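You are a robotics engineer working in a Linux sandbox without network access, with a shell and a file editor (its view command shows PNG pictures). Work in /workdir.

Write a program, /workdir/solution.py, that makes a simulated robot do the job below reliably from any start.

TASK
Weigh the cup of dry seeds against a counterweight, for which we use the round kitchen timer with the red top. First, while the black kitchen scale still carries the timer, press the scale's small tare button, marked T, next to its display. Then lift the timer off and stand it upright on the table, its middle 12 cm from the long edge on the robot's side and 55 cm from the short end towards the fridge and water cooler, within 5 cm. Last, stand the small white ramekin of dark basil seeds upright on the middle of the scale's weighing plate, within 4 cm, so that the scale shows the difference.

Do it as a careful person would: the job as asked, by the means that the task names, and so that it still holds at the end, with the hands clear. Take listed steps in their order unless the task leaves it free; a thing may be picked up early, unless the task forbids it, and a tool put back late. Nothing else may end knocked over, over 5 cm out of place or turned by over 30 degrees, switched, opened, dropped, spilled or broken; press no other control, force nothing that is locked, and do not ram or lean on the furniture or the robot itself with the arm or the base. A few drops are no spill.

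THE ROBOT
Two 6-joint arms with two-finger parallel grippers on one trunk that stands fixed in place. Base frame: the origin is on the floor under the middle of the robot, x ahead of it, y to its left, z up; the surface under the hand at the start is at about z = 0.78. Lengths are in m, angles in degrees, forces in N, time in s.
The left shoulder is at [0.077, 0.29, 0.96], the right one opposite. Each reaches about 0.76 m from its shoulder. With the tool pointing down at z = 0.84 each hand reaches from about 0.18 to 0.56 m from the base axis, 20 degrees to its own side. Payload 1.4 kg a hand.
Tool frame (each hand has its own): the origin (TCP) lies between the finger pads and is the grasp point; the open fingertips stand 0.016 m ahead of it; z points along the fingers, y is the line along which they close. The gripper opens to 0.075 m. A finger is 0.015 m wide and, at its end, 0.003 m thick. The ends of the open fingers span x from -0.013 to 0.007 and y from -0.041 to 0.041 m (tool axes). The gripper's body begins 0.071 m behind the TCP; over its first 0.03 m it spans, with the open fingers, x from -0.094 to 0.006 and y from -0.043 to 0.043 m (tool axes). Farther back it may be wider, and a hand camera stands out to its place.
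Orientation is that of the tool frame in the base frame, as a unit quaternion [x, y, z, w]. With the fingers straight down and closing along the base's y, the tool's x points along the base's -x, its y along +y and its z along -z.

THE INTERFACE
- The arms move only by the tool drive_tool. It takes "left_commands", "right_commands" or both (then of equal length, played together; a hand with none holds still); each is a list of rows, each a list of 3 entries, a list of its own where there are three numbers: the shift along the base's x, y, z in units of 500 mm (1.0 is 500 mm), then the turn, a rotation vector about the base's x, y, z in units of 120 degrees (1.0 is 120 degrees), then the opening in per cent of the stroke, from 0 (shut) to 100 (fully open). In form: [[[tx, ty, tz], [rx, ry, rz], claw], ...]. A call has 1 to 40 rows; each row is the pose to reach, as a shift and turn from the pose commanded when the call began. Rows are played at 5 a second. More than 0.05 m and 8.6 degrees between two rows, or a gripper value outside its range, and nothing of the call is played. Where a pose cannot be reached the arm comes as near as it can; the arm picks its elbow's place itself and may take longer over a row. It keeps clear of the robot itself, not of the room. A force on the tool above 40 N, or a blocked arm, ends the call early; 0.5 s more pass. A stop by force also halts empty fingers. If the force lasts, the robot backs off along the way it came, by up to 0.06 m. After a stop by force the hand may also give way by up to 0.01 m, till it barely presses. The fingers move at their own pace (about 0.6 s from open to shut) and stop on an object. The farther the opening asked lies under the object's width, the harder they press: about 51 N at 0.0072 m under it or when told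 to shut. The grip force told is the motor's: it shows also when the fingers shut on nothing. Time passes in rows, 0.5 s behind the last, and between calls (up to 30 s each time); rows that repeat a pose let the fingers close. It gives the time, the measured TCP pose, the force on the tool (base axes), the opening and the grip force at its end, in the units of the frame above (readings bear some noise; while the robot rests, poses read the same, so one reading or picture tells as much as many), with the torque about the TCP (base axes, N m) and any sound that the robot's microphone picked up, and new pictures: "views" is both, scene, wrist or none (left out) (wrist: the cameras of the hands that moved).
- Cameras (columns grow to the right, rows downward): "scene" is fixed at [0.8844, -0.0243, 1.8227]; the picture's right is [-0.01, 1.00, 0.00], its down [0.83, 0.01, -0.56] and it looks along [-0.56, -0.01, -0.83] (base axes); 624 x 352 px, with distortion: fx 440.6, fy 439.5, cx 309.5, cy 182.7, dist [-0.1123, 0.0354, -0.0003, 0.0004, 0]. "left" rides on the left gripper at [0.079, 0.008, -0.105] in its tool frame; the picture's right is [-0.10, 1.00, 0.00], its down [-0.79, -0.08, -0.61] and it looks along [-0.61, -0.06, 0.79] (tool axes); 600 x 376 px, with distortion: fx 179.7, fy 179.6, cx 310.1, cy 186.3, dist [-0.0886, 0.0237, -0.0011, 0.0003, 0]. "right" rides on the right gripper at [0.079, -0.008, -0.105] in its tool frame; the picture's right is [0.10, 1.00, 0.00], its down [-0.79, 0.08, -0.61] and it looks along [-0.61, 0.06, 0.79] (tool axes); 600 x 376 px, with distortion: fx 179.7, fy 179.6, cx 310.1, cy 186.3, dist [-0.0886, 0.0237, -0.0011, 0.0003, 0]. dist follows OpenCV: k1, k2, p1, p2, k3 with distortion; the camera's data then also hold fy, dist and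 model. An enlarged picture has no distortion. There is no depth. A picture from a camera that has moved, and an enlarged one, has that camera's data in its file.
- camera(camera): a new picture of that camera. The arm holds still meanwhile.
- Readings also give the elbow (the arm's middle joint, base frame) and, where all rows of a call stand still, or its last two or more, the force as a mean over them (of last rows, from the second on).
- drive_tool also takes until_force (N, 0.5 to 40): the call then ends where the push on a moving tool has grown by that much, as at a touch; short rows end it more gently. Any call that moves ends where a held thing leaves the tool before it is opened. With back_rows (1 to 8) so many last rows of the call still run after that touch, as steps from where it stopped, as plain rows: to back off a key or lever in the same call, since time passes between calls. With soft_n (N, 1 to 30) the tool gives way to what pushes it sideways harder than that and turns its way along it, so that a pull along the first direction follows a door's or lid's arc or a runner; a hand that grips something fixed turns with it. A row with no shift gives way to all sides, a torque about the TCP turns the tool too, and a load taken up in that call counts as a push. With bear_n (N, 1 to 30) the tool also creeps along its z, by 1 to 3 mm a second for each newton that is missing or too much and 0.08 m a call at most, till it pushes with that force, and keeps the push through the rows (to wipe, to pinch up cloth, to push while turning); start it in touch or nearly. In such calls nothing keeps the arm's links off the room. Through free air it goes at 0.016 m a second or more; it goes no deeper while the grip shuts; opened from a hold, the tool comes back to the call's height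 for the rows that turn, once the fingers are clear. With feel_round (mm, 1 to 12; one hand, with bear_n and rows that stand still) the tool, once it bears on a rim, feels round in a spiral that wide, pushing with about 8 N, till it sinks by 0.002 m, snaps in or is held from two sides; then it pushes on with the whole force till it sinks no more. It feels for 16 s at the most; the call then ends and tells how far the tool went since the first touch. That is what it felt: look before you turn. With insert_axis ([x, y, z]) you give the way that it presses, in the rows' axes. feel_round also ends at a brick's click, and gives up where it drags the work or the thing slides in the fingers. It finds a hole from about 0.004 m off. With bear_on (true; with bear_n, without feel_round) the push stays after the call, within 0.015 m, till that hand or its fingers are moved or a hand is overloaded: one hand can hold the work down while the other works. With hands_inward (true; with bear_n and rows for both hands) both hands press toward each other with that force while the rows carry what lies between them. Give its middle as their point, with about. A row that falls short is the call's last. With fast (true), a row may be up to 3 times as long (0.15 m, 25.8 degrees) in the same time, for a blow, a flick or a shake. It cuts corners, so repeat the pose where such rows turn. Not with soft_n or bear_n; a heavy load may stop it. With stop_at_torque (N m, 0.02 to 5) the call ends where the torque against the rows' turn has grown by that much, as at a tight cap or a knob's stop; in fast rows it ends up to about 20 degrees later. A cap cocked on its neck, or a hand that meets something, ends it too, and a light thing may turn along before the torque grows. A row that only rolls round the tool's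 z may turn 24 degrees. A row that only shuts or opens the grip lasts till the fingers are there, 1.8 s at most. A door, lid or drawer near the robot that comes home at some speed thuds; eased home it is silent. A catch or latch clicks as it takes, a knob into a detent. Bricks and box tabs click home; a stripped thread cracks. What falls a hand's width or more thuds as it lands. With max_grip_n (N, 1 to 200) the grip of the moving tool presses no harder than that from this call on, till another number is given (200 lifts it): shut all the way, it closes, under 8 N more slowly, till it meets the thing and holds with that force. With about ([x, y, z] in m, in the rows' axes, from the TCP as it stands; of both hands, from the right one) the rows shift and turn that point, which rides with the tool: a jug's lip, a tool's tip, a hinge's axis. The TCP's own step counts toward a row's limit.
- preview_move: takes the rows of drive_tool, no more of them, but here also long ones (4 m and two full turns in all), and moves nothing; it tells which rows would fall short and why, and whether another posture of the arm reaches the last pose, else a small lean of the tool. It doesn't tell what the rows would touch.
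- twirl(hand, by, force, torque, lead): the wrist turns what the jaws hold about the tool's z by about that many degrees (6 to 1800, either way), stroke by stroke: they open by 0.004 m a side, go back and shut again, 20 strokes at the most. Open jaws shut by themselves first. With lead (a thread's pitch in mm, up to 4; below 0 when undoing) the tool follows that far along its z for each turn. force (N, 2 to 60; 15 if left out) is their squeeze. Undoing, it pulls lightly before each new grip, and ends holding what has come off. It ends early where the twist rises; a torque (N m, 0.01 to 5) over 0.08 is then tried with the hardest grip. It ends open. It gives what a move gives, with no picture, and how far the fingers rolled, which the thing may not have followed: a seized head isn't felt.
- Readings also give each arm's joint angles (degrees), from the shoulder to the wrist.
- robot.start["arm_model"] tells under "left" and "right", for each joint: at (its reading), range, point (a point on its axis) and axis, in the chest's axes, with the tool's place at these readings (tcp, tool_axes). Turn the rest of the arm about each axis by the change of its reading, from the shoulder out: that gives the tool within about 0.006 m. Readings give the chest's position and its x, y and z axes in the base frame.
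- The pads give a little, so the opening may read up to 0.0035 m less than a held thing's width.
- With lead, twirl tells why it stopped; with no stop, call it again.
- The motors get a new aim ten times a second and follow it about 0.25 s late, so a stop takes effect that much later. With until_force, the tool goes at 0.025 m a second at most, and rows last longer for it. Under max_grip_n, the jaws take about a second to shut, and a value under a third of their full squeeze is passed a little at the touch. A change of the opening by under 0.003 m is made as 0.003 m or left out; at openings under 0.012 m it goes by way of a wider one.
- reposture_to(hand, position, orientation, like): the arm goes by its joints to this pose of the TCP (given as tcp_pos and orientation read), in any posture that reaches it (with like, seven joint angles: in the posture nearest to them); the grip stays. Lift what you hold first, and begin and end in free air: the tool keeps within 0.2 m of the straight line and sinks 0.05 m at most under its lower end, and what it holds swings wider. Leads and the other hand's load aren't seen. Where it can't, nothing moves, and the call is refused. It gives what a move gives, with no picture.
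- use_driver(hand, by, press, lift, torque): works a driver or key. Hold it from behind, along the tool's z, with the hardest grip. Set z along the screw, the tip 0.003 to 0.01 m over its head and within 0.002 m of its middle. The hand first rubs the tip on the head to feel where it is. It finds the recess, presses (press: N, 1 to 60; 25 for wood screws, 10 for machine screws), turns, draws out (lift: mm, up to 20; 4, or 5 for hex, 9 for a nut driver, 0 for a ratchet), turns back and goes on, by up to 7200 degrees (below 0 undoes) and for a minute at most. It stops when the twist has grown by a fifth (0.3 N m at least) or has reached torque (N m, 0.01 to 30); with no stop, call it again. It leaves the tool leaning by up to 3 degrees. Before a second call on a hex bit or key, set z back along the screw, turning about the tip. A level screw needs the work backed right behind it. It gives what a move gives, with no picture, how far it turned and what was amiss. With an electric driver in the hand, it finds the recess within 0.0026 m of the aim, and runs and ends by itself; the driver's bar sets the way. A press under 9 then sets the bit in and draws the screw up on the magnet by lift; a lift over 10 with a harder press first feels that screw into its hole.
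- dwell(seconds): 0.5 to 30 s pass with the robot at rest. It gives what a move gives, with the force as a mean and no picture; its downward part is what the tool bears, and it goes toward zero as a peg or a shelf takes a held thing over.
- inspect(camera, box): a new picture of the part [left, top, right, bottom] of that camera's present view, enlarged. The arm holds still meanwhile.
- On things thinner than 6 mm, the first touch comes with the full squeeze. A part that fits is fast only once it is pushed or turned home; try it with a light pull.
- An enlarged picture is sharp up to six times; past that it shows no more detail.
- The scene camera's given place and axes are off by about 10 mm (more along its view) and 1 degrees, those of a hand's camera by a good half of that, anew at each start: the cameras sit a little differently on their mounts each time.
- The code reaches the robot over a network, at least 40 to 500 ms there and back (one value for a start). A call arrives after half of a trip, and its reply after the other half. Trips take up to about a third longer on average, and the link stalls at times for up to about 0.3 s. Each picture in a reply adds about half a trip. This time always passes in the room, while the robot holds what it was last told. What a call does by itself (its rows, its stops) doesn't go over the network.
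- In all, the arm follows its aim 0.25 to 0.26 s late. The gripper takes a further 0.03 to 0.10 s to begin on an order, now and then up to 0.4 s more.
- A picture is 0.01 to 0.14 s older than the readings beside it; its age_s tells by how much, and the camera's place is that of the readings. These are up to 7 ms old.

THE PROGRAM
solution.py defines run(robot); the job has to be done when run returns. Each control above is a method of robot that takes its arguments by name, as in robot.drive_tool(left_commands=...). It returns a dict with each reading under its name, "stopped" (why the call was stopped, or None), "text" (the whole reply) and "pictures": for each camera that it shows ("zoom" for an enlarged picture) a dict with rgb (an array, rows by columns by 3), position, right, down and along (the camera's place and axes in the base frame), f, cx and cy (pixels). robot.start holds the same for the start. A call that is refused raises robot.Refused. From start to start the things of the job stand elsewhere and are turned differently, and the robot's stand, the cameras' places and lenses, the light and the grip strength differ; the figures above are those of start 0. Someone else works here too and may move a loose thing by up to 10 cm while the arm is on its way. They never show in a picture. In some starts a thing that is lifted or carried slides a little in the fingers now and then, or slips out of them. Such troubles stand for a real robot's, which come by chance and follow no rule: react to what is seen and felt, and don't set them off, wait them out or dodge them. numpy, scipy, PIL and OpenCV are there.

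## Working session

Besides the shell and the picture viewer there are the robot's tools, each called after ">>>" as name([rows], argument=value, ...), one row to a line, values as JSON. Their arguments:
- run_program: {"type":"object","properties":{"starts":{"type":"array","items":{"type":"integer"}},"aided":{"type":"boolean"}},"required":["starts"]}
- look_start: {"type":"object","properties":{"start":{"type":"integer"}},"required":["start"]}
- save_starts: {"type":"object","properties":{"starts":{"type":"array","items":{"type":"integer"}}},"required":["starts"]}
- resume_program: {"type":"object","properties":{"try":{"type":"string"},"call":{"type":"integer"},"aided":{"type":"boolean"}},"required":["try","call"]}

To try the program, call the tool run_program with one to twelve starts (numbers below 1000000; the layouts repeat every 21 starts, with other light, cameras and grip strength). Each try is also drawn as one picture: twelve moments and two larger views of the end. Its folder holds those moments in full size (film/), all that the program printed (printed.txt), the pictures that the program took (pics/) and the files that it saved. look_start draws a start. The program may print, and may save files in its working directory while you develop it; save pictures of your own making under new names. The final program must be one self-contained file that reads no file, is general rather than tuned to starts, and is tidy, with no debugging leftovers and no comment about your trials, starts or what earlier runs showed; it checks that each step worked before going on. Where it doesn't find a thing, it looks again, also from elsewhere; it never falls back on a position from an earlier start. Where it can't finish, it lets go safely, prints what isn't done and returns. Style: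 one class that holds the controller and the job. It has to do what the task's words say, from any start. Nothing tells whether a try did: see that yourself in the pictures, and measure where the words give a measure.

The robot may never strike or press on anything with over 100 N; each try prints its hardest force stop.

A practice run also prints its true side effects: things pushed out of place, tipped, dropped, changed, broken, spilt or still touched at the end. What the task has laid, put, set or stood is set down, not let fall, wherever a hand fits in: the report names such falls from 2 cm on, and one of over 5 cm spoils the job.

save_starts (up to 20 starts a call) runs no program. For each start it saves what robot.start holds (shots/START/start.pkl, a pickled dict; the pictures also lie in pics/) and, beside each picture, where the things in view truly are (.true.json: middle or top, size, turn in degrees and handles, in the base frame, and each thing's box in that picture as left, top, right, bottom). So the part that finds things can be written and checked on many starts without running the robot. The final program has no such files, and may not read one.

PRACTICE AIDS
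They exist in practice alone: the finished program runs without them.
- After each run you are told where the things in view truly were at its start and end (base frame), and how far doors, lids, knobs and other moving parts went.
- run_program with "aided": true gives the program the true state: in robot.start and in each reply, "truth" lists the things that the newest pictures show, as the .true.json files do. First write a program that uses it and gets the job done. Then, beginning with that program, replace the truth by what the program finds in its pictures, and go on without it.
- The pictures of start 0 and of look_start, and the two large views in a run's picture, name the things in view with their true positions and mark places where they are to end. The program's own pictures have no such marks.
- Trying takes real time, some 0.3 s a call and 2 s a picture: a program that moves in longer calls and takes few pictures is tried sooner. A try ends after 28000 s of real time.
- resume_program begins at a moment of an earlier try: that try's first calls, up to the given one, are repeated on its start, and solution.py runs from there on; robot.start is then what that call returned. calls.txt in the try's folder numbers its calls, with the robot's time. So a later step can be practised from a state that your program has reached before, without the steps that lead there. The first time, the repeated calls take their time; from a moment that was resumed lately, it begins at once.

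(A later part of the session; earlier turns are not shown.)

>>> run_program(starts=[5,9,11,1012,1013], aided=true)

```text
start 5: the program ran to its end; ended at 160 s after 136 calls; force stops 0; side effects: none; picture: runs/011_start5/film.png
truly, at the start (base frame, m): kitchen scale tare button middle [0.399, -0.085, 0.799], slid to -0.0 (shut 0.0, open 0.002); kitchen timer middle [0.503, -0.03, 0.815], turned -90.0 degrees; table front strip top [0.475, -0.05, 0.78], turned -90.0 degrees; ramekin middle [0.448, -0.268, 0.803], turned -14.0 degrees; kitchen scale pan top [0.503, -0.03, 0.798], turned -90.0 degrees; dial middle [0.503, -0.03, 0.846], turned to 0.0 degrees (shut 0.0, open 355.0); kitchen scale middle [0.485, -0.03, 0.789], turned -90.0 degrees
truly, at the end (base frame, m): kitchen scale tare button middle [0.399, -0.085, 0.799], slid to -0.0 (shut 0.0, open 0.002); kitchen timer middle [0.48, 0.156, 0.797], turned -72.0 degrees; table front strip top [0.475, -0.05, 0.78], turned -90.0 degrees; ramekin middle [0.516, -0.016, 0.821], turned 13.0 degrees; kitchen scale pan top [0.503, -0.03, 0.798], turned -90.0 degrees
truly, parts that move: kitchen scale tare button slides from 0 (shut) to 2 (open) mm: -0 at the start, -0 to 0.4 on the way, -0 at the end; dial turns from 0 (shut) to 355 (open) degrees: 0 at the start, 0 to 0 on the way, 0 at the end
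Done: the scale is tared, the timer stands at its place and the ramekin on the plate.

start 9: the program ran to its end; ended at 183 s after 144 calls; force stops 0; side effects: none; picture: runs/011_start9/film.png
truly, at the start (base frame, m): kitchen scale tare button middle [0.299, -0.085, 0.799], slid to -0.0 (shut 0.0, open 0.002); kitchen timer middle [0.403, -0.03, 0.815], turned -90.0 degrees; table front strip top [0.375, -0.05, 0.78], turned -90.0 degrees; ramekin middle [0.372, -0.2, 0.803], turned -148.0 degrees; kitchen scale pan top [0.403, -0.03, 0.798], turned -90.0 degrees; dial middle [0.403, -0.03, 0.846], turned to 0.0 degrees (shut 0.0, open 355.0); kitchen scale middle [0.385, -0.03, 0.789], turned -90.0 degrees; artificial flower bunch middle [0.644, -0.243, 0.877], turned -90.0 degrees; woven flower basket middle [0.657, -0.235, 0.826], turned -90.0 degrees; clear plastic tub middle [0.65, -0.05, 0.812], turned -88.0 degrees; coconut jelly middle [0.649, -0.05, 0.79]; glass mug middle [0.612, 0.382, 0.846], turned 110.0 degrees
truly, at the end (base frame, m): kitchen scale tare button middle [0.299, -0.085, 0.799], slid to -0.0 (shut 0.0, open 0.002); kitchen timer middle [0.372, 0.161, 0.797], turned -64.0 degrees; table front strip top [0.375, -0.05, 0.78], turned -90.0 degrees; ramekin middle [0.411, -0.025, 0.821], turned -133.0 degrees; kitchen scale pan top [0.403, -0.03, 0.798], turned -90.0 degrees
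truly, parts that move: kitchen scale tare button slides from 0 (shut) to 2 (open) mm: -0 at the start, -0 to 1.3 on the way, -0 at the end; dial turns from 0 (shut) to 355 (open) degrees: 0 at the start, 0 to 0 on the way, 0 at the end
Done: the scale is tared, the timer stands at its place and the ramekin on the plate.

start 11: the program ran to its end; ended at 173 s after 126 calls; force stops 0; side effects: none; picture: runs/011_start11/film.png
truly, at the start (base frame, m): kitchen scale tare button middle [0.399, -0.085, 0.799], slid to -0.0 (shut 0.0, open 0.002); kitchen timer middle [0.503, -0.03, 0.815], turned -90.0 degrees; table front strip top [0.475, -0.05, 0.78], turned -90.0 degrees; ramekin middle [0.501, -0.204, 0.803], turned 164.0 degrees; kitchen scale pan top [0.503, -0.03, 0.798], turned -90.0 degrees; dial middle [0.503, -0.03, 0.846], turned to 0.0 degrees (shut 0.0, open 355.0); kitchen scale middle [0.485, -0.03, 0.789], turned -90.0 degrees; artificial flower bunch middle [0.744, -0.243, 0.877], turned -90.0 degrees
truly, at the end (base frame, m): kitchen scale tare button middle [0.399, -0.085, 0.799], slid to -0.0 (shut 0.0, open 0.002); kitchen timer middle [0.476, 0.148, 0.797], turned -73.0 degrees; table front strip top [0.475, -0.05, 0.78], turned -90.0 degrees; ramekin middle [0.505, -0.025, 0.821], turned -179.0 degrees; kitchen scale pan top [0.503, -0.03, 0.798], turned -90.0 degrees
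truly, parts that move: kitchen scale tare button slides from 0 (shut) to 2 (open) mm: -0 at the start, -0 to 0.6 on the way, -0 at the end; dial turns from 0 (shut) to 355 (open) degrees: 0 at the start, 0 to 0 on the way, 0 at the end
Done: the scale is tared, the timer stands at its place and the ramekin on the plate.

start 1012: the program ran to its end; ended at 173 s after 134 calls; force stops 0; side effects: none; picture: runs/011_start1012/film.png
truly, at the start (base frame, m): kitchen scale tare button middle [0.399, -0.035, 0.799], slid to -0.0 (shut 0.0, open 0.002); kitchen timer middle [0.503, 0.02, 0.815], turned -90.0 degrees; table front strip top [0.475, 0.0, 0.78], turned -90.0 degrees; ramekin middle [0.41, -0.161, 0.803], turned -121.0 degrees; kitchen scale pan top [0.503, 0.02, 0.798], turned -90.0 degrees; dial middle [0.503, 0.02, 0.846], turned to 0.0 degrees (shut 0.0, open 355.0); kitchen scale middle [0.485, 0.02, 0.789], turned -90.0 degrees
truly, at the end (base frame, m): kitchen scale tare button middle [0.399, -0.035, 0.799], slid to -0.0 (shut 0.0, open 0.002); kitchen timer middle [0.472, 0.192, 0.797], turned -71.0 degrees; table front strip top [0.475, 0.0, 0.78], turned -90.0 degrees; ramekin middle [0.504, 0.028, 0.821], turned -110.0 degrees; kitchen scale pan top [0.503, 0.02, 0.798], turned -90.0 degrees
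truly, parts that move: kitchen scale tare button slides from 0 (shut) to 2 (open) mm: -0 at the start, -0 to 0.5 on the way, -0 at the end; dial turns from 0 (shut) to 355 (open) degrees: 0 at the start, 0 to 0 on the way, 0 at the end
Done: the scale is tared, the timer stands at its place and the ramekin on the plate.

start 1013: the program ran to its end; ended at 186 s after 130 calls; force stops 0; side effects: none; picture: runs/011_start1013/film.png
truly, at the start (base frame, m): kitchen scale tare button middle [0.399, -0.085, 0.799], slid to -0.0 (shut 0.0, open 0.002); kitchen timer middle [0.503, -0.03, 0.815], turned -90.0 degrees; ramekin middle [0.448, -0.268, 0.803], turned -14.0 degrees; kitchen scale pan top [0.503, -0.03, 0.798], turned -90.0 degrees; dial middle [0.503, -0.03, 0.846], turned to 0.0 degrees (shut 0.0, open 355.0); kitchen scale middle [0.485, -0.03, 0.789], turned -90.0 degrees
truly, at the end (base frame, m): kitchen scale tare button middle [0.399, -0.085, 0.799], slid to -0.0 (shut 0.0, open 0.002); kitchen timer middle [0.478, 0.148, 0.797], turned -73.0 degrees; table front strip top [0.475, -0.05, 0.78], turned -90.0 degrees; ramekin middle [0.509, -0.035, 0.821], turned 7.0 degrees; kitchen scale pan top [0.503, -0.03, 0.798], turned -90.0 degrees
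truly, parts that move: kitchen scale tare button slides from 0 (shut) to 2 (open) mm: -0 at the start, -0 to 0.1 on the way, -0 at the end; dial turns from 0 (shut) to 355 (open) degrees: 0 at the start, 0 to 0 on the way, 0 at the end
Done: the scale is tared, the timer stands at its place and the ramekin on the plate.
```

```bash
cd /workdir && python3 dev/summ.py runs/011_* | grep -v "hang |" | cut -c1-220; cat > dev/td.py <<'E'
import sys,pickle,re,numpy as np
for run in sys.argv[1:]:
    log,fits=pickle.load(open(run+'/log.pkl','rb')); o=''; prev=None
    for l in open(run+'/trace.txt'):
        w=l.split(); i=int(w[0]); n,k,r=log[i]
        if n!='drive_tool': continue
        h='left' if 'left_commands' in k else 'right'; p=np.array(r[h+'_tcp_pos'])
        if w[2].startswith('touch_down') or w[2].startswith('grip<set_down'):
            t=min((t for t in r['truth'] if t['name'] in('kitchen timer','ramekin')),key=lambda t:np.linalg.norm(t['centre']-p))
            o+=' %s%.0f/%.0f/%s/t%d'%('G' if 'grip' in w[2] else '',(p-prev)[2]*1000,np.linalg.norm((p-prev)[:2])*1000,('%.3f'%t['centre'][2])[2:],t['tilt'])+(' |' if 'grip' in w[2] else '')
        prev=p
    print(run[-9:],o)
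E
python3 dev/td.py runs/011_*
```

```text
11_start1012 timer [-3.0, -18.0] ram [1.0, 8.0] | q timer follow 0.89 hang 0.82 ram follow 0.65 hang 0.72 fing 0.65 | 
11_start1013 timer [3.0, -12.0] ram [6.0, -5.0] | q timer follow 0.75 hang 0.56 ram follow 0.69 hang 0.69 fing 0.59 | 
/011_start11 timer [1.0, -12.0] ram [2.0, 5.0] | q timer follow 0.75 hang 0.58 ram follow 0.67 hang 0.73 fing 0.65 | 
s/011_start5 timer [5.0, -4.0] ram [13.0, 14.0] | q timer follow 0.81 hang 0.61 ram follow 0.74 hang 0.67 fing 0.64 | 113 slide mekin -5; 119 slide mekin -5; 
s/011_start9 timer [-3.0, 1.0] ram [8.0, 5.0] | q timer follow 0.00 hang 0.60 ram follow 0.69 hang 0.71 fing 0.65 | 61 moved timer [-56.0, -13.0, 0.0]; 
start1012  -4/2/832/t0 -7/1/825/t1 -9/0/816/t1 -10/1/805/t1 -8/1/798/t1 -0/5/798/t2 1/0/798/t2 G-0/0/797/t0 | -4/3/830/t1 -9/1/822/t1 -1/2/822/t1 0/0/822/t1 G0/1/821/t0 |
start1013  -2/2/832/t0 -8/1/824/t0 -9/1/815/t0 -10/0/805/t0 -8/2/797/t0 -1/6/797/t0 0/0/797/t0 G0/0/797/t0 | -7/2/829/t2 -7/1/822/t1 -2/2/822/t1 0/0/822/t1 G0/0/821/t0 |
1_start11  -1/3/833/t0 -9/1/824/t0 -11/2/813/t0 -8/1/805/t1 -7/2/798/t1 0/5/798/t2 0/0/798/t2 G0/0/797/t0 | -7/1/825/t1 -4/2/821/t0 -1/1/821/t0 1/0/821/t0 G0/0/821/t0 |
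11_start5  -2/2/831/t0 -8/1/824/t0 -9/1/814/t0 -11/1/803/t0 -6/2/797/t0 0/5/798/t2 0/0/798/t2 G-0/0/797/t0 | -2/4/823/t3 -2/5/822/t2 -2/1/821/t0 0/0/821/t0 G-4/2/821/t0 |
11_start9  -9/0/830/t1 -10/1/820/t1 -10/1/809/t1 -10/1/799/t1 -2/3/798/t2 1/0/798/t2 G0/0/797/t0 | -7/3/825/t3 -3/1/823/t3 -2/1/823/t3 1/0/823/t3 G-1/1/821/t0 |
```

```bash
cd /workdir && wc -l dev/job.py && sed -n 1,330p dev/job.py
```

```text
826 dev/job.py
"""Tare the kitchen scale under the timer, stand the timer on the table, put the ramekin on the scale.

Things are picked out in top views of the camera pictures and then measured by fitting their
outlines to enlarged pictures. A pose is [x, y, z, tilt about x, tilt about y, yaw] in m and rad.
"""
from itertools import chain

import cv2
import numpy as np
from scipy.optimize import least_squares
from scipy.spatial.transform import Rotation

HANDS = ("left", "right")
UP = np.array([0.0, 0.0, 1.0])
FINGERS_DOWN = Rotation.from_matrix(np.diag([-1.0, 1.0, -1.0]))
TABLE_Z = 0.78
WORK_MIDDLE, WORK_HALF = (0.45, 0.0), (0.3, 0.55)
CELL = 0.002                                    # size of a top view's pixel

GOAL_FROM_EDGE, GOAL_FROM_END = 0.12, 0.55
TOLERANCE = 0.022

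# The scale's frame: origin in the middle of the display, x towards the plate.
SCALE_HEIGHT = 0.018
SCALE_LOW, SCALE_HIGH = np.array([-0.024, -0.085]), np.array([0.196, 0.085])
DISPLAY_HALF = (0.012, 0.03)
BUTTON = np.array([0.0, -0.055, 0.003])
PLATE_MIDDLE = np.array([0.104, 0.0, 0.0])

# Points in the tool's frame.
TIP = np.array([0.004, 0.0, 0.0155])
PAD = np.array([-0.005, 0.0, 0.0])
GRIPPER = np.array([[x, side * y, z] for x, y, z in ((0.009, 0.048, 0.02), (0.007, 0.06, -0.07), (-0.07, 0.08, -0.06))
                    for side in (-1, 1)])

# A hand looks over the table from its lookout, and waits at its side, out of the scene camera's way.
LOOKOUTS = {"left": np.array([0.28, 0.42, 1.02]), "right": np.array([0.28, -0.42, 1.02])}
SIDES = {"left": np.array([0.07, 0.55, 1.01]), "right": np.array([0.07, -0.55, 1.01])}
OTHER_VIEWS = ([0, 0, 0], [0.04, -0.03, -0.01], [0.04, -0.14, -0.03], [0.04, 0.12, -0.03])
TRAVEL_Z = 0.915                                # the fingertips pass over the timer on the scale
WRIST_REACH = 0.515
CARRY_CLEARANCE = 0.016
EMPTY = 0.0004                                  # the opening of fingers that are shut on nothing
LEAN_LIMIT = 0.14                               # a greater seeming tilt is the thing's, not the hand's

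STEPS = {"scale": "pressing the tare button", "timer": "standing the timer at its place on the table",
         "ramekin": "standing the ramekin on the middle of the plate"}


# ---------------------------------------------------------------- geometry

def tilt_of(pose):
    return Rotation.from_rotvec([pose[3], pose[4], 0.0])


def rotation_of(pose):
    return tilt_of(pose) * Rotation.from_rotvec([0.0, 0.0, pose[5]])


def placed(pose, points):
    return rotation_of(pose).apply(points) + pose[:3]


def tilted(pose, tilt, pivot):
    """The pose after a small tilt about a point."""
    return np.r_[pivot + tilt.apply(pose[:3] - pivot), (tilt * tilt_of(pose)).as_rotvec()[:2], pose[5]]


def apart(one, other):
    """The level distance between two places."""
    return np.linalg.norm(one[:2] - other[:2])


def lathe(profile):
    """Points of a round body, from (radius, height) pairs."""
    angles = np.linspace(0, 2 * np.pi, 90, endpoint=False)
    return np.vstack([np.column_stack([r * np.cos(angles), r * np.sin(angles), np.full(90, z)])
                      for r, z in profile])


def project(pic, points):
    """Pixels at which a picture shows the points."""
    axes = Rotation.from_matrix(np.column_stack([pic["right"], pic["down"], pic["along"]]))
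    local = (np.asarray(points, float) - pic["position"]) @ axes.as_matrix()
    depth = np.maximum(local[..., 2], 1e-3)
    x, y = local[..., 0] / depth, local[..., 1] / depth
    k1, k2, p1, p2, k3 = pic.get("dist", np.zeros(5))
    r2 = np.minimum(x * x + y * y, 9.0)
    gain = 1 + r2 * (k1 + r2 * (k2 + r2 * k3))
    u = x * gain + 2 * p1 * x * y + p2 * (r2 + 2 * x * x)
    v = y * gain + p1 * (r2 + 2 * y * y) + 2 * p2 * x * y
    return np.stack([pic["cx"] + pic["f"] * u, pic["cy"] + pic.get("fy", pic["f"]) * v], -1)


def in_frame(pic, rotation, origin):
    """The same picture, with its camera given in another frame."""
    back = rotation.inv()
    axes = {key: back.apply(pic[key]) for key in ("right", "down", "along")}
    return {**pic, **axes, "position": back.apply(pic["position"] - origin)}


def own_view(pose, pic):
    """The picture in the frame of the thing that has this pose."""
    return in_frame(pic, rotation_of(pose), pose[:3])


def sample(image, pixels):
    """Image values at a grid of pixels; NaN outside the image."""
    pixels = np.clip(pixels, -1e4, 1e4).astype(np.float32)
    return cv2.remap(image.astype(np.float32), pixels[..., 0], pixels[..., 1], cv2.INTER_LINEAR,
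                     borderMode=cv2.BORDER_CONSTANT, borderValue=(np.nan,) * 3)


def top_view(pic, z, middle, half, cell=CELL):
    """The picture as seen from above at height z (rows along x), and each pixel's place."""
    xs, ys = (m + np.arange(-h, h, cell) for m, h in zip(middle, half))
    places = np.stack(np.broadcast_arrays(xs[:, None], ys[None, :], z), -1)
    return sample(pic["rgb"], project(pic, places)), places


# ---------------------------------------------------------------- picking things out

def beside(image, offsets):
    """For each (x, y) offset, the top view's value that far from every pixel."""
    return np.array([cv2.warpAffine(image, np.float32([[1, 0, -y / CELL], [0, 1, -x / CELL]]),
                                    image.shape[::-1], borderValue=np.nan) for x, y in offsets])


def ring(radius, count):
    angles = np.linspace(0, 2 * np.pi, count, endpoint=False)
    return radius * np.column_stack([np.cos(angles), np.sin(angles)])


def lightness(top, blur):
    return cv2.GaussianBlur(np.log(top.mean(-1) + 15), (0, 0), blur / CELL)


def timer_score(top):
    """High in the middle of a pure red disc."""
    r, g, b = np.moveaxis(top, -1, 0)
    red = cv2.GaussianBlur((r - g - 2 * np.maximum(g - b, 0)) / (r + 30), (0, 0), 1.5)
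    red = np.maximum(np.nan_to_num(red), 0)
    inside, outside = (np.nan_to_num(beside(red, ring(r, 16))).mean(0) for r in (0.022, 0.04))
    return inside - outside, np.zeros(red.shape)


def ramekin_score(top):
    """High in the middle of a thin white ring."""
    light = lightness(top, 0.0012)
    scores = []
    for size in (0.94, 1.0, 1.06):
        inner, rim, outer = (beside(light, ring(size * r, 24)) for r in (0.034, 0.0425, 0.05))
        contrast = np.clip(rim - inner, -0.3, 0.4) + np.clip(rim - outer, -0.3, 0.3)
        scores.append(np.nan_to_num(contrast).mean(0))
    return np.max(scores, 0), np.zeros(light.shape)


def scale_score(top):
    """High on a light rectangle in a dark frame with a dark plate next to it; also its yaw."""
    light = lightness(top, 0.002)
    display = [(x, y) for x in (-0.0085, 0.0085) for y in (-0.024, 0, 0.024)]
    frame = [(x, y) for x in (-0.018, 0.018) for y in (-0.02, 0.02)] + [(0, -0.038), (0, 0.038)]
    plate = [(x, y) for x in (0.05, 0.11, 0.17) for y in (-0.065, 0.065)]
    yaws = np.radians(np.arange(-180, 180, 10))
    scores = []
    for yaw in yaws:
        turn = np.array([[np.cos(yaw), np.sin(yaw)], [-np.sin(yaw), np.cos(yaw)]])
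        lit = np.sort(beside(light, display @ turn), 0)[1]
        framed = lit - np.sort(beside(light, frame @ turn), 0)[-2]
        on_plate = np.nan_to_num(lit - beside(light, plate @ turn), nan=0.5).mean(0)
        scores.append(np.nan_to_num(framed) + 0.5 * on_plate)
    return np.max(scores, 0), yaws[np.argmax(scores, 0)]


# An outline is the convex hull of its points, with the colour that is stronger inside it.
# "mark" is the height of what the score looks for, "least" the lowest score worth a closer look.
DISPLAY = np.array([[x, y, 0.0] for x in (-1, 1) for y in (-1, 1)]) * [*DISPLAY_HALF, 0]
TIMER_TOP = lathe([(0.0197 + 0.0113 * np.cos(a), 0.0515 + 0.0094 * np.sin(a)) for a in np.linspace(0, np.pi / 2, 8)])
RAMEKIN_BODY = lathe([(0.0424, 0.002), (0.0448, 0.045), (0.0438, 0.046)])
RAMEKIN_MOUTH = lathe([(0.0405, 0.0456)])
THINGS = {
    "scale": {
        "outlines": [(DISPLAY, "glow")], "score": scale_score, "least": 0.6,
        "z": TABLE_Z + SCALE_HEIGHT, "mark": 0.0, "height": 0.0, "radius": 0.06},
    "timer": {
        "outlines": [(TIMER_TOP, "red")], "score": timer_score, "least": 0.12,
        "z": TABLE_Z + SCALE_HEIGHT / 2, "mark": 0.056, "height": 0.061, "radius": 0.031,
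        "opening": 100, "held": (0.054, 0.068), "hover": 0.064},
    "ramekin": {
        "outlines": [(RAMEKIN_BODY, "light"), (RAMEKIN_MOUTH, "dark")], "score": ramekin_score, "least": 0.25,
        "z": TABLE_Z + SCALE_HEIGHT / 2, "mark": 0.046, "height": 0.046, "radius": 0.045,
        "opening": 40, "held": (EMPTY, 0.016), "hover": 0.038},
}


def candidates(pic, thing, middle, half):
    """Rough poses of the likeliest places of a thing in a picture, the best first."""
    top, places = top_view(pic, thing["z"] + thing["mark"], middle, half)
    score, yaw = thing["score"](top)
    for _ in range(3):
        best = np.unravel_index(np.argmax(score), score.shape)
        if score[best] < thing["least"]:
            return
        yield np.array([*places[best][:2], thing["z"], 0.0, 0.0, yaw[best]])
        score[np.linalg.norm(places - places[best], axis=-1) < 0.04] = 0


# ---------------------------------------------------------------- measuring things

# How far a pose may differ from its guess, in place and tilt; the yaw of a round thing isn't sought.
ROUGH = (0.03, 0.03, 0.02, 0.05, 0.05)
CLOSE = (0.002, 0.002, 0.002, 0.01, 0.01)
SLIDING = (0.001, 0.001, 0.01, 0.005, 0.005)
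ROUND = 1e-4


def colour_image(rgb, colour):
    rgb = rgb.astype(np.float32)
    if colour == "red":
        image = rgb[..., 0] - rgb[..., 1:].max(-1)
    elif colour == "glow":                      # linear light, in which blur doesn't widen a bright patch
        image = 175 * (rgb.mean(-1) / 255) ** 2.2
    else:
        image = rgb.mean(-1) * (1 if colour == "light" else -1)
    return cv2.GaussianBlur(image, (0, 0), 1.0)


def trace_outline(pic, image, pose, body, reach, count=72):
    """Points of a body's outline, their normals in the picture and the edge pixels found near them."""
    pixels = project(pic, placed(pose, body)).astype(np.float32)
    hull = cv2.convexHull(pixels, returnPoints=False)[:, 0]
    hull = np.append(hull, hull[0])
    sides = np.diff(pixels[hull], axis=0).astype(float)
    way = np.r_[0, np.cumsum(np.linalg.norm(sides, axis=1))]
    stations = (np.arange(count) + 0.5) * way[-1] / count
    points = np.column_stack([np.interp(stations, way, body[hull, k]) for k in range(3)])
    normals = sides[np.searchsorted(way, stations) - 1][:, ::-1] * [1, -1]
    normals /= np.linalg.norm(normals, axis=1, keepdims=True)

    pixels = project(pic, placed(pose, points))
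    steps = np.arange(-reach - 1, reach + 1.01, 0.5)
    values = sample(image, pixels[:, None] + steps[:, None] * normals[:, None])
    fall, steps = np.nan_to_num(values[:, :-2] - values[:, 2:]), steps[1:-1]
    best = np.argmax(fall * (1 - 0.5 * (steps / reach) ** 2), axis=1)
    weights = np.maximum(fall, 0) ** 4 * (np.abs(steps - steps[best, None]) < 1.01) + 1e-9
    edges = pixels + ((weights * steps).sum(1) / weights.sum(1))[:, None] * normals
    clear = fall[np.arange(count), best] > 3
    return points[clear], normals[clear], edges[clear], np.full(count, 1 / count)[clear]


def fit_outlines(pic, outlines, guess, spread):
    """The pose within about the spread of the guess that lays the outlines on the picture's edges,
    and the share of them that match. Unless that is high at once, the search begins anew round the guess.
    """
    images = [colour_image(pic["rgb"], colour) for _, colour in outlines]
    per_metre = pic["f"] / ((guess[:3] - pic["position"]) @ pic["along"])
    noise = max(0.5, 0.0003 * per_metre)

    def settle(pose):
        for reach in (0.007, 0.004, 0.002, 0.001, 0.001):
            reach = max(2, round(reach * per_metre))
            traced = [trace_outline(pic, image, pose, body, reach) for (body, _), image in zip(outlines, images)]
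            points, normals, edges, shares = (np.concatenate(part) for part in zip(*traced))
            if len(points) < 12:
                return pose, 0.0

            def miss(trial):
                return ((project(pic, placed(trial, points)) - edges) * normals).sum(1)

            def cost(trial):
                off = miss(trial) / max(noise, reach / 4)
                return np.r_[0.7 * np.sign(off) * np.sqrt(np.log1p(off * off)), (trial - guess) / spread]

            pose = least_squares(cost, pose, x_scale=spread, max_nfev=12).x
        return pose, shares[np.abs(miss(pose)) < 2 * noise].sum() / len(outlines)

    best = settle(guess)
    for shift in ring(min(0.007, spread[0]), 6):
        if best[1] > 0.9:
            break
        best = max(best, settle(guess + [*shift, 0, 0, 0, 0]), key=lambda result: result[1])
    return best


def finger_outlines(width):
    """The ends of both fingers in the tool's frame."""
    sections = ((0.0155, (0.0055, -0.006), 0.0026), (-0.0086, (0.0072, -0.0257), 0.0058))
    finger = np.array([[x, width / 2 + y, z] for z, xs, thick in sections for x in xs for y in (0, thick)])
    return [(finger * [1, side, 1], "dark") for side in (-1, 1)]


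def shows_mark(pic):
    """Whether the button, in a picture given in the scale's frame, bears a light T."""
    patch = top_view(pic, BUTTON[2], BUTTON[:2], (0.009, 0.009), 0.0004)[0].mean(-1)
    letter = np.zeros((33, 33), np.float32)
    letter[5:28, 14:19] = letter[23:28, 7:26] = 1
    match = cv2.matchTemplate(np.nan_to_num(patch), cv2.GaussianBlur(letter, (0, 0), 1.2), cv2.TM_CCOEFF_NORMED)
    return bool(match.max() > 0.6)


def reads_zero(pic):
    """Whether the display, in a picture given in the scale's frame, shows a lone 0 before its unit."""
    half = np.array(DISPLAY_HALF) - 0.001
    grey = top_view(pic, 0.0, (0, 0), half, 0.0002)[0].mean(-1)[::-1, ::-1]
    if not np.isfinite(grey).all():
        return False
    grey = cv2.GaussianBlur(grey, (0, 0), 1.0)
    ink = grey < 0.65 * cv2.morphologyEx(grey, cv2.MORPH_CLOSE, np.ones((25, 25), np.uint8))
    _, labels, stats, _ = cv2.connectedComponentsWithStats(ink.astype(np.uint8))
    glyphs = sorted((k for k in range(1, len(stats)) if stats[k, cv2.CC_STAT_AREA] > 80),
                    key=lambda k: stats[k, cv2.CC_STAT_LEFT])
    if len(glyphs) != 2:
        return False
    _, _, gaps, _ = cv2.connectedComponentsWithStats(np.pad(labels != glyphs[0], 1, constant_values=True)
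                                                     .astype(np.uint8), connectivity=4)
    return bool((gaps[2:, cv2.CC_STAT_HEIGHT] > 0.55 * stats[glyphs[0], cv2.CC_STAT_HEIGHT]).any())


def line_strength(pic, origin, angle, offsets, stretches):
    """How sharply the colour changes over parallel level lines, in the weakest of their stretches.

    The lines run at the angle and lie the offsets to the left of the origin.
    """
    ahead, left = Rotation.from_rotvec(angle * UP).apply([[1, 0, 0], [0, 1, 0]])
    stations = np.array([np.linspace(*stretch, 41) for stretch in stretches])
    places = origin + offsets[:, None, None] * left + stations.reshape(-1, 1) * ahead
    colours = np.log(sample(pic["rgb"], project(pic, places)) + 8)
    steps = np.nan_to_num(colours[2:] - colours[:-2]).reshape(-1, *stations.shape, 3)
    return np.pad(np.linalg.norm(np.median(steps, 2), axis=-1).min(1), 1)
```

```bash
cd /workdir && sed -n 330,826p dev/job.py
```

```text
def first_edge(pic, origin, angle, slack, offsets, stretches):
    """The first clear line, going out through the offsets: a point on it and its angle, or None."""
    angles = angle + np.radians(np.arange(-slack, slack + 0.1, 0.25))
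    strength = np.array([line_strength(pic, origin, a, offsets, stretches) for a in angles])
    clear = np.flatnonzero(strength.max(0) > max(0.1, 0.33 * strength.max()))
    if not len(clear):
        return None
    strength = strength[:, :clear[0] + 20]
    turn, step = np.unravel_index(np.argmax(strength), strength.shape)
    return origin + Rotation.from_rotvec(angles[turn] * UP).apply([0, offsets[step], 0]), angles[turn]


def timer_goal(pic, facing):
    """The timer's place, from the table's near edge and left end, or None.

    Picture and result are in the scale's frame; facing is the direction of the robot's x in it.
    """
    near = first_edge(pic, PLATE_MIDDLE - SCALE_HEIGHT * UP, facing + np.pi / 2, 12,
                      np.arange(0.1, 0.45, CELL), [(0.13, 0.55)])
    if near is None:
        return None
    inward = near[1] - np.pi / 2
    end = first_edge(pic, near[0], inward, 3, np.arange(0.2, 1.1, CELL), [(0.015, 0.09), (0.09, 0.24)])
    if end is None:
        return None
    to_corner = np.linalg.norm(end[0] - near[0])
    return near[0] + Rotation.from_rotvec(inward * UP).apply([GOAL_FROM_EDGE, to_corner - GOAL_FROM_END, 0])


# ---------------------------------------------------------------- the job

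class Trouble(Exception):
    """A step didn't work out."""


class WeighingJob:
    """Drives both arms through the three steps, checking each with the cameras."""

    def __init__(self, robot):
        self.robot = robot
        self.readings = robot.start
        self.opening = dict.fromkeys(HANDS, 100)
        self.mounts = {}                # each hand camera's error, as the fingers' pose in the tool's frame
        self.lean = dict.fromkeys(HANDS, Rotation.identity())   # how tilted level things look to a hand
        self.scene_error = np.zeros(3)  # how far off the scene camera sees things
        self.poses = {}                 # where each thing was last seen, in the base frame
        self.load = None                # the hand that holds a thing, that thing and where it was taken
        self.undone = set(STEPS)

    # ------------------------------------------------------------ moving

    def position(self, hand):
        return np.array(self.readings[f"{hand}_tcp_pos"])

    def orientation(self, hand):
        return Rotation.from_quat(self.readings[f"{hand}_orientation"])

    def play(self, hand, shifts, turns, **options):
        """Play rows of shifts and rotation vectors; returns why they were stopped, or None."""
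        rows = [[(shift / 0.5).tolist(), (np.degrees(turn) / 120).tolist(), self.opening[hand]]
                for shift, turn in zip(shifts, turns)]
        self.readings = self.robot.drive_tool(**{f"{hand}_commands": rows}, **options)
        return self.readings["stopped"]

    def drive(self, hand, position, orientation, step=0.03, **options):
        """One straight move with a soft start and end; returns why it was stopped, or None."""
        shift = position - self.position(hand)
        turn = (orientation * self.orientation(hand).inv()).as_rotvec()
        count = max(np.linalg.norm(shift) / step, np.degrees(np.linalg.norm(turn)) / 5)
        count = int(np.clip(np.ceil(count), 2, 40))
        shares = (1 - np.cos(np.pi * np.arange(1, count + 1) / count))[:, None] / 2
        return self.play(hand, shares * shift, shares * turn, **options)

    def move(self, hand, position, orientation, tolerance, step=0.03):
        """Go to a pose through free air and take up what the soft joints leave."""
        for _ in range(4):
            if (np.linalg.norm(position - self.position(hand)) < tolerance
                    and (orientation * self.orientation(hand).inv()).magnitude() < 10 * tolerance):
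                return
            stopped = self.drive(hand, position, orientation, step)
            if stopped:
                raise Trouble(f"the {hand} hand was {stopped}")

    def grip(self, hand, opening):
        if opening != self.opening[hand]:
            self.opening[hand] = opening
            self.play(hand, np.zeros((3, 3)), np.zeros((3, 3)))

    def rise(self, hand):
        position = self.position(hand)
        if position[2] < TRAVEL_Z - 0.015:
            self.move(hand, np.r_[position[:2], TRAVEL_Z], self.orientation(hand), 0.012, 0.015)

    def park(self, hand, shift=(0, 0, 0)):
        self.rise(hand)
        self.move(hand, LOOKOUTS[hand] + shift, FINGERS_DOWN, 0.015)

    def clear_hands(self):
        for hand, side in SIDES.items():
            if apart(self.position(hand), side) > 0.04:
                self.park(hand)
                self.move(hand, side, self.stance(hand, side, 0), 0.025)

    def shoulder(self, hand):
        """The arm's upright axis, at the height of its shoulder."""
        joint = self.robot.start["arm_model"][hand]["point"][0]
        return np.array(self.robot.start["chest position"]) + [joint[0], joint[1], 0.0]

    def stance(self, hand, spot, slant):
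        """Fingers down, slanted away from the shoulder and closing across the arm."""
        out = spot[:2] - self.shoulder(hand)[:2]
        return Rotation.from_euler("ZY", [np.arctan2(out[1], out[0]), -np.radians(slant)]) * FINGERS_DOWN

    def choose_hand(self, spots, attempt):
        """The hand nearer to the spots, and a slant that reaches them; it differs between attempts."""
        hand = min(HANDS, key=lambda h: max(apart(spot, self.shoulder(h)) for spot in spots))
        arm = self.robot.start["arm_model"][hand]
        wrist = np.array(arm["tool_axes"]) @ (np.array(arm["point"][4]) - arm["tcp"])
        for slant in range(25 + 5 * (attempt % 3), 41):
            wrists = [np.r_[spot[:2], TRAVEL_Z] + self.stance(hand, spot, slant).apply(wrist) for spot in spots]
            if np.linalg.norm(wrists - self.shoulder(hand), axis=1).max() < WRIST_REACH:
                break
        return hand, slant

    # ------------------------------------------------------------ seeing

    def corrected(self, camera, pic):
        """A picture with the known errors of its camera's place taken out."""
        if camera == "scene":
            return in_frame(pic, Rotation.identity(), self.scene_error)
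        if camera not in self.mounts:
            return pic
        tool, origin = self.orientation(camera), self.position(camera)
        error = tool * rotation_of(self.mounts[camera]) * tool.inv()
        return in_frame(pic, error, origin + tool.apply(self.mounts[camera][:3]) - error.apply(origin))

    def picture(self, camera):
        if camera == "scene":
            self.clear_hands()
        return self.corrected(camera, self.robot.camera(camera=camera)["pictures"][camera])

    def without_gripper(self, hand, pic):
        """A hand's picture with its own fingers blanked out."""
        pixels = project(pic, self.position(hand) + self.orientation(hand).apply(GRIPPER))
        hull = cv2.convexHull(pixels.astype(np.int32))
        return {**pic, "rgb": cv2.fillConvexPoly(pic["rgb"].astype(np.float32), hull, (np.nan,) * 3)}

    def enlarge(self, camera, wide, points):
        """An enlarged picture of the part of a wide one that shows the points."""
        pixels, size = project(wide, points), np.array(wide["rgb"].shape[1::-1])
        low = np.clip(pixels.min(0), 0, size - 40)
        high = np.clip(pixels.max(0), low + 40, size)
        reply = self.robot.inspect(camera=camera, box=[int(v) for v in (*low, *high)])
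        return self.corrected(camera, reply["pictures"]["zoom"])

    def calibrate(self, hand):
        """Measure how a hand's camera sits, by the open fingers that it shows."""
        for shift in OTHER_VIEWS:
            self.park(hand, shift)
            tool, origin = self.orientation(hand), self.position(hand)
            span = tool.apply([[x, y, 0.01] for x in (-0.035, 0.025) for y in (-0.06, 0.06)]) + origin
            pic = in_frame(self.enlarge(hand, self.picture(hand), span), tool, origin)
            mount, share = fit_outlines(pic, finger_outlines(self.readings[f"{hand}_width"]),
                                        np.zeros(6), np.repeat([0.006, 0.012], 3))
            if share > 0.52:
                self.mounts[hand] = mount
                return
        raise Trouble(f"the {hand} camera doesn't show its fingers")

    def measure(self, camera, name, wide, guess, spread, least):
        """A thing's pose near the guess as the camera sees it, and the enlarged picture.

        None, unless the least share of its outline matches and a scale has its T button.
        """
        thing = THINGS[name]
        span = lathe([(thing["radius"] + 0.02, z) for z in (0.0, 1.15 * thing["height"])])
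        close = self.enlarge(camera, wide, placed(guess, span))
        pose, share = fit_outlines(close, thing["outlines"], guess, np.r_[spread, 0.2 if name == "scale" else ROUND])
        if share < least or tilt_of(pose).magnitude() > 0.7:
            return None
        for way_round in (pose, pose + [0, 0, 0, 0, 0, np.pi]):
            if name != "scale" or shows_mark(own_view(way_round, close)):
                return way_round, close
        return None

    def search(self, camera, name, wide, area=(WORK_MIDDLE, WORK_HALF)):
        """Measure the first of a picture's likely places that shows the thing."""
        for guess in candidates(wide, THINGS[name], *area):
            seen = self.measure(camera, name, wide, guess, ROUGH, 0.77)
            if seen:
                return seen
        return None

    def search_near(self, hand, name):
        return self.search(hand, name, self.picture(hand), (self.poses[name][:2], (0.15, 0.15)))

    def follow(self, hand, name, spread=ROUGH, least=0.68):
        """Measure a thing where the hand's camera should see it."""
        guess = tilted(self.poses[name], self.lean[hand], self.position(hand))
        return self.measure(hand, name, self.picture(hand), guess, spread, least)

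    def remember(self, camera, name, pose, standing=True):
        """Keep a sighting. A standing thing is level, so a small seeming tilt is the hand's own."""
        if camera in HANDS:
            if standing and (tilt_of(pose) * self.lean[camera].inv()).magnitude() < LEAN_LIMIT:
                self.lean[camera] = tilt_of(pose)
            pose = tilted(pose, self.lean[camera].inv(), self.position(camera))
        elif tilt_of(pose).magnitude() < LEAN_LIMIT:
            pose = pose * [1, 1, 1, 0, 0, 1]
        self.poses[name] = pose

    def hand_views(self):
        """Bring one hand's camera after the other to several places over the table."""
        for hand in HANDS:
            for shift in OTHER_VIEWS:
                self.park(hand, shift)
                yield hand
            self.clear_hands()

    def glance(self, camera, name):
        """Search one camera's picture for a thing; returns whether it was seen."""
        seen = self.search(camera, name, self.picture(camera))
        if seen:
            self.remember(camera, name, seen[0])
        return bool(seen)

    def find(self, name):
        """Search the table for a thing, with the scene camera and, failing that, with the hands'."""
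        for camera in chain(["scene"], self.hand_views(), ["scene"]):
            if self.glance(camera, name):
                return self.poses[name]
        raise Trouble(f"the {name} isn't to be seen standing")

    def on_scale(self, spot, margin=0.0):
        local = rotation_of(self.poses["scale"]).inv().apply(spot[:3] - self.poses["scale"][:3])[:2]
        return bool(np.linalg.norm(local - np.clip(local, SCALE_LOW, SCALE_HIGH)) <= margin)

    # ------------------------------------------------------------ handling things

    def aim(self, hand, name, slant):
        """The hand's pose that puts its tips on the button, or its pads on the thing."""
        pose = self.poses[name]
        if name == "scale":
            reach, contact = Rotation.from_rotvec(pose[5] * UP).apply(BUTTON), TIP
        elif name == "timer":
            reach, contact = 0.029 * UP, PAD
        else:
            outward = self.stance(hand, pose, slant).apply([0, 1 if hand == "left" else -1, 0])
            reach, contact = 0.0423 * outward + 0.038 * UP, PAD
        spot = pose[:3] + tilt_of(pose).apply(reach)
        stance = tilt_of(pose) * self.stance(hand, spot, slant)
        return spot - stance.apply(contact), self.lean[hand] * stance

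    def home_in(self, hand, name, slant, heights):
        """Come down over a thing through these heights, looking at each; ends lined up at the last."""
        self.park(hand)
        level = -1
        for _ in range(12):
            target, orientation = self.aim(hand, name, slant)
            if apart(target, self.position(hand)) > 0.02:
                level = -1
                self.rise(hand)
            if level < 0:
                self.move(hand, np.r_[target[:2], TRAVEL_Z], orientation, 0.008)
                seen = self.search_near(hand, name) or self.follow(hand, name)
            else:
                self.move(hand, target + heights[level] * UP, orientation, 0.003)
                seen = self.follow(hand, name) or self.search_near(hand, name)
            if not seen:
                raise Trouble(f"the {name} isn't where it was")
            self.remember(hand, name, seen[0])
            off = apart(self.aim(hand, name, slant)[0], self.position(hand))
            if level == len(heights) - 1 and off < 0.003:
                return
            if off < (0.02 if level < 0 else 0.008):
                level = min(level + 1, len(heights) - 1)
        raise Trouble(f"the hand couldn't be lined up with the {name}")

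    def holds(self, hand, name):
        low, high = THINGS[name]["held"]
        return low < self.readings[f"{hand}_width"] < high and self.readings[f"{hand}_grasp_force"] > 10

    def pick(self, hand, name, slant):
        """Take hold of a thing where it stands."""
        self.grip(hand, THINGS[name]["opening"])
        self.home_in(hand, name, slant, [THINGS[name]["hover"]])
        for force in (12, 15, 18, 21, 24):      # the joints' friction alone can end a gentle move
            self.drive(hand, *self.aim(hand, name, slant), 0.008, until_force=force)
            seen = self.follow(hand, name, CLOSE, 0.38)
            if not seen:
                raise Trouble(f"the {name} isn't where it was")
            self.remember(hand, name, seen[0], standing=False)
            off = self.aim(hand, name, slant)[0] - self.position(hand)
            if np.linalg.norm(off) < 0.005 or np.linalg.norm(off[:2]) > 0.012:
                break
        if np.linalg.norm(off) > 0.009:
            raise Trouble(f"the fingers didn't get round the {name}")
        self.grip(hand, 0)
        self.load = hand, name, self.position(hand)
        if not self.holds(hand, name):
            raise Trouble(f"the fingers shut without the {name}")

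    def route(self, name, goal):
        """Places for the thing's base on its way to the goal, just clear of what lies under it."""
        start, radius = self.poses[name], THINGS[name]["radius"]
        other = "timer" if name == "ramekin" else "ramekin"
        tilt = tilt_of(start).magnitude()
        table = start[2] - (radius * np.sin(tilt) if tilt > LEAN_LIMIT else SCALE_HEIGHT * self.on_scale(start, 0.015))
        corners, height = [], 0.0
        for spot in np.linspace(start[:3], goal, 41):
            under = SCALE_HEIGHT * self.on_scale(spot, radius + 0.03)
            if apart(spot, self.poses[other]) < radius + THINGS[other]["radius"] + 0.01:
                under = THINGS[other]["height"] + SCALE_HEIGHT * self.on_scale(self.poses[other], 0.015)
            need = table + under + CARRY_CLEARANCE
            if need > height:
                if corners and apart(spot, corners[-1]) > 0.02:
                    corners += [np.r_[spot[:2], height], np.r_[spot[:2], need]]
                else:
                    corners[-1:] = [np.r_[(corners[-1] if corners else spot)[:2], need]]
                height = need
        return corners + [np.r_[goal[:2], height]]

    def hanging(self, hand, name, upright, guess, spread):
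        """The held thing's pose, and how well it matches, in a frame that is level when the tool is upright."""
        pic = in_frame(self.picture(hand), self.orientation(hand) * upright.inv(), self.position(hand))
        return fit_outlines(pic, THINGS[name]["outlines"], guess, np.r_[spread, ROUND])

    def carry(self, hand, name, slant, goal):
        """Carry the held thing low to just over the goal, watching that it doesn't slide in the fingers."""
        pose, lean = self.poses[name], self.lean[hand]
        upright = (lean * tilt_of(pose)).inv() * self.orientation(hand)
        base = tilt_of(pose).inv().apply(pose[:3] - self.position(hand))
        taken, match = self.hanging(hand, name, upright, np.r_[base, 0, 0, 0], CLOSE)
        for count, corner in enumerate(self.route(name, goal)):
            if count:
                now, share = self.hanging(hand, name, upright, taken, SLIDING)
                if taken[2] - now[2] > 0.007 or share < 0.55 * match:
                    raise Trouble(f"the {name} has slid in the fingers")
            turn = self.stance(hand, corner, slant) * self.stance(hand, pose, slant).inv()
            self.move(hand, corner - turn.apply(base), turn * lean * upright, 0.005, 0.012)
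            if not self.holds(hand, name):
                raise Trouble(f"the {name} slipped out of the fingers")

    def touch_down(self, hand):
        """Lower what is held till the hand stops following; returns False if nothing is there to bear it.

        The joints' friction may hold the hand back for the first two steps.
        """
        for count in range(30):
            before = self.position(hand)
            if self.readings[f"{hand}_width"] <= EMPTY:
                return True
            if before[2] < TABLE_Z:
                break
            self.drive(hand, before - 0.01 * UP, self.orientation(hand), 0.004)
            if count >= 2 and before[2] - self.position(hand)[2] < 0.003:
                self.drive(hand, self.position(hand) + 0.01 * UP, self.orientation(hand))
                return True
        return False

    def set_down(self):
        """Stand whatever is held on what lies under it, or else where it was taken, and let go."""
        if self.load:
            hand, name, taken_at = self.load
            if not self.touch_down(hand):
                self.rise(hand)
                self.move(hand, np.r_[taken_at[:2], TRAVEL_Z], self.orientation(hand), 0.008, 0.012)
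                self.touch_down(hand)
            self.grip(hand, THINGS[name]["opening"])
            self.load = None

    def bring(self, name, goal, attempt):
        """Stand a thing at the goal. A small offset between where it was seen and taken is the arm's own."""
        self.clear_hands()
        seen = self.poses[name]
        hand, slant = self.choose_hand([seen, goal], attempt)
        self.pick(hand, name, slant)
        if apart(self.poses[name], seen) < 0.03:
            goal = goal + self.poses[name][:3] - seen[:3]
        self.carry(hand, name, slant, goal)
        self.set_down()

    # ------------------------------------------------------------ the steps

    def press_tare(self, attempt):
        """Press the T button with shut fingertips; returns whether it took."""
        hand, slant = self.choose_hand([placed(self.poses["scale"], BUTTON)], attempt)
        force = min(10 + 4 * attempt, 28)
        self.clear_hands()
        self.grip(hand, 0)
        self.home_in(hand, "scale", slant, [0.035, 0.01])
        target, orientation = self.aim(hand, "scale", slant)
        self.drive(hand, target - (0.01 + 0.0015 * force) * UP, orientation, 0.003, until_force=force)
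        clicked = "click" in str(self.readings.get("heard"))
        self.move(hand, target + 0.04 * UP, orientation, 0.01)
        self.readings = self.robot.dwell(seconds=2)
        near, far = self.follow(hand, "scale"), self.search("scene", "scale", self.picture("scene"))
        if far and apart(far[0], self.poses["scale"]) < 0.06:
            self.scene_error += far[0][:3] - self.poses["scale"][:3]
        # Where the display can't be read after several presses, the button's click has to do.
        return any(seen and reads_zero(own_view(*seen)) for seen in (near, far)) or (clicked and attempt > 2)

    def tare(self, attempt):
        """Zero the scale while it carries the timer, which must leave display and button free."""
        self.glance("scene", "scale")
        scale, timer = self.poses["scale"], self.find("timer")
        if not self.on_scale(timer) or min(apart(timer, scale), apart(timer, placed(scale, BUTTON))) < 0.06:
            self.bring("timer", placed(scale, PLATE_MIDDLE), attempt)
            return False
        if not self.press_tare(attempt):
            raise Trouble("the display doesn't show zero")
        self.glance("scene", "scale")
        if not self.on_scale(self.find("timer")):
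            raise Trouble("the timer has left the scale")
        self.undone.remove("scale")
        return True

    def goal_from(self, hand):
        """The timer's place in the base frame as a hand now sees it, or None. The display levels the view."""
        wide = self.picture(hand)
        seen = self.search(hand, "scale", wide, (self.poses["scale"][:2], (0.15, 0.15)))
        goal = timer_goal(own_view(seen[0], self.without_gripper(hand, wide)), -seen[0][5]) if seen else None
        return None if goal is None else placed(self.poses["scale"], goal)

    def measure_goal(self):
        """The timer's place on the table, if possible from two views that agree."""
        goals = []
        for hand in self.hand_views():
            goal = self.goal_from(hand)
            if goal is not None and not self.on_scale(goal):
                for earlier in goals:
                    if apart(earlier, goal) < 0.02:
                        return (earlier + goal) / 2
                goals.append(goal)
        if not goals:
            raise Trouble("the table's edges don't show a free place for the timer")
        return np.median(goals, axis=0)

    def place(self, name, goal, attempt):
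        """Whether a thing is seen standing at its goal; if not, it is brought there."""
        pose = self.find(name)
        if apart(pose, goal) < TOLERANCE and tilt_of(pose).magnitude() < LEAN_LIMIT:
            self.undone.discard(name)
            return True
        self.undone.add(name)
        self.bring(name, goal, attempt)
        return False

    def arrange(self, spot, attempt):
        """Stand the timer at the spot, then the ramekin on the plate."""
        return (self.place("timer", spot, attempt)
                and self.place("ramekin", placed(self.find("scale"), PLATE_MIDDLE), attempt))

    def persist(self, step, attempts):
        """Repeat a step, each time with empty hands, till it reports that all is done."""
        troubles = 0
        for _ in range(attempts):
            try:
                if step(troubles):
                    return
            except Trouble as trouble:
                print(f"Looking again: {trouble}.")
                troubles += 1
                self.set_down()
        raise Trouble("it didn't work in several attempts")

    def give_up(self, trouble):
        print(f"Giving up: {trouble}.")
        for name in STEPS:
            if name in self.undone:
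                print(f"Not done: {STEPS[name]}.")
        for way_out in (self.set_down, self.clear_hands):
            try:
                way_out()
            except (Trouble, self.robot.Refused) as hindrance:
                print(f"The hands couldn't be cleared: {hindrance}.")
                return

    def run(self):
        try:
            for hand in HANDS:
                self.calibrate(hand)
            self.find("scale")
            self.find("ramekin")
            self.persist(self.tare, 8)
            spot = self.measure_goal()
            self.persist(lambda attempt: self.arrange(spot, attempt), 16)
            self.clear_hands()
            print("Done: the scale is tared, the timer stands at its place and the ramekin on the plate.")
        except (Trouble, self.robot.Refused) as trouble:
            self.give_up(trouble)


def run(robot):
    WeighingJob(robot).run()
```

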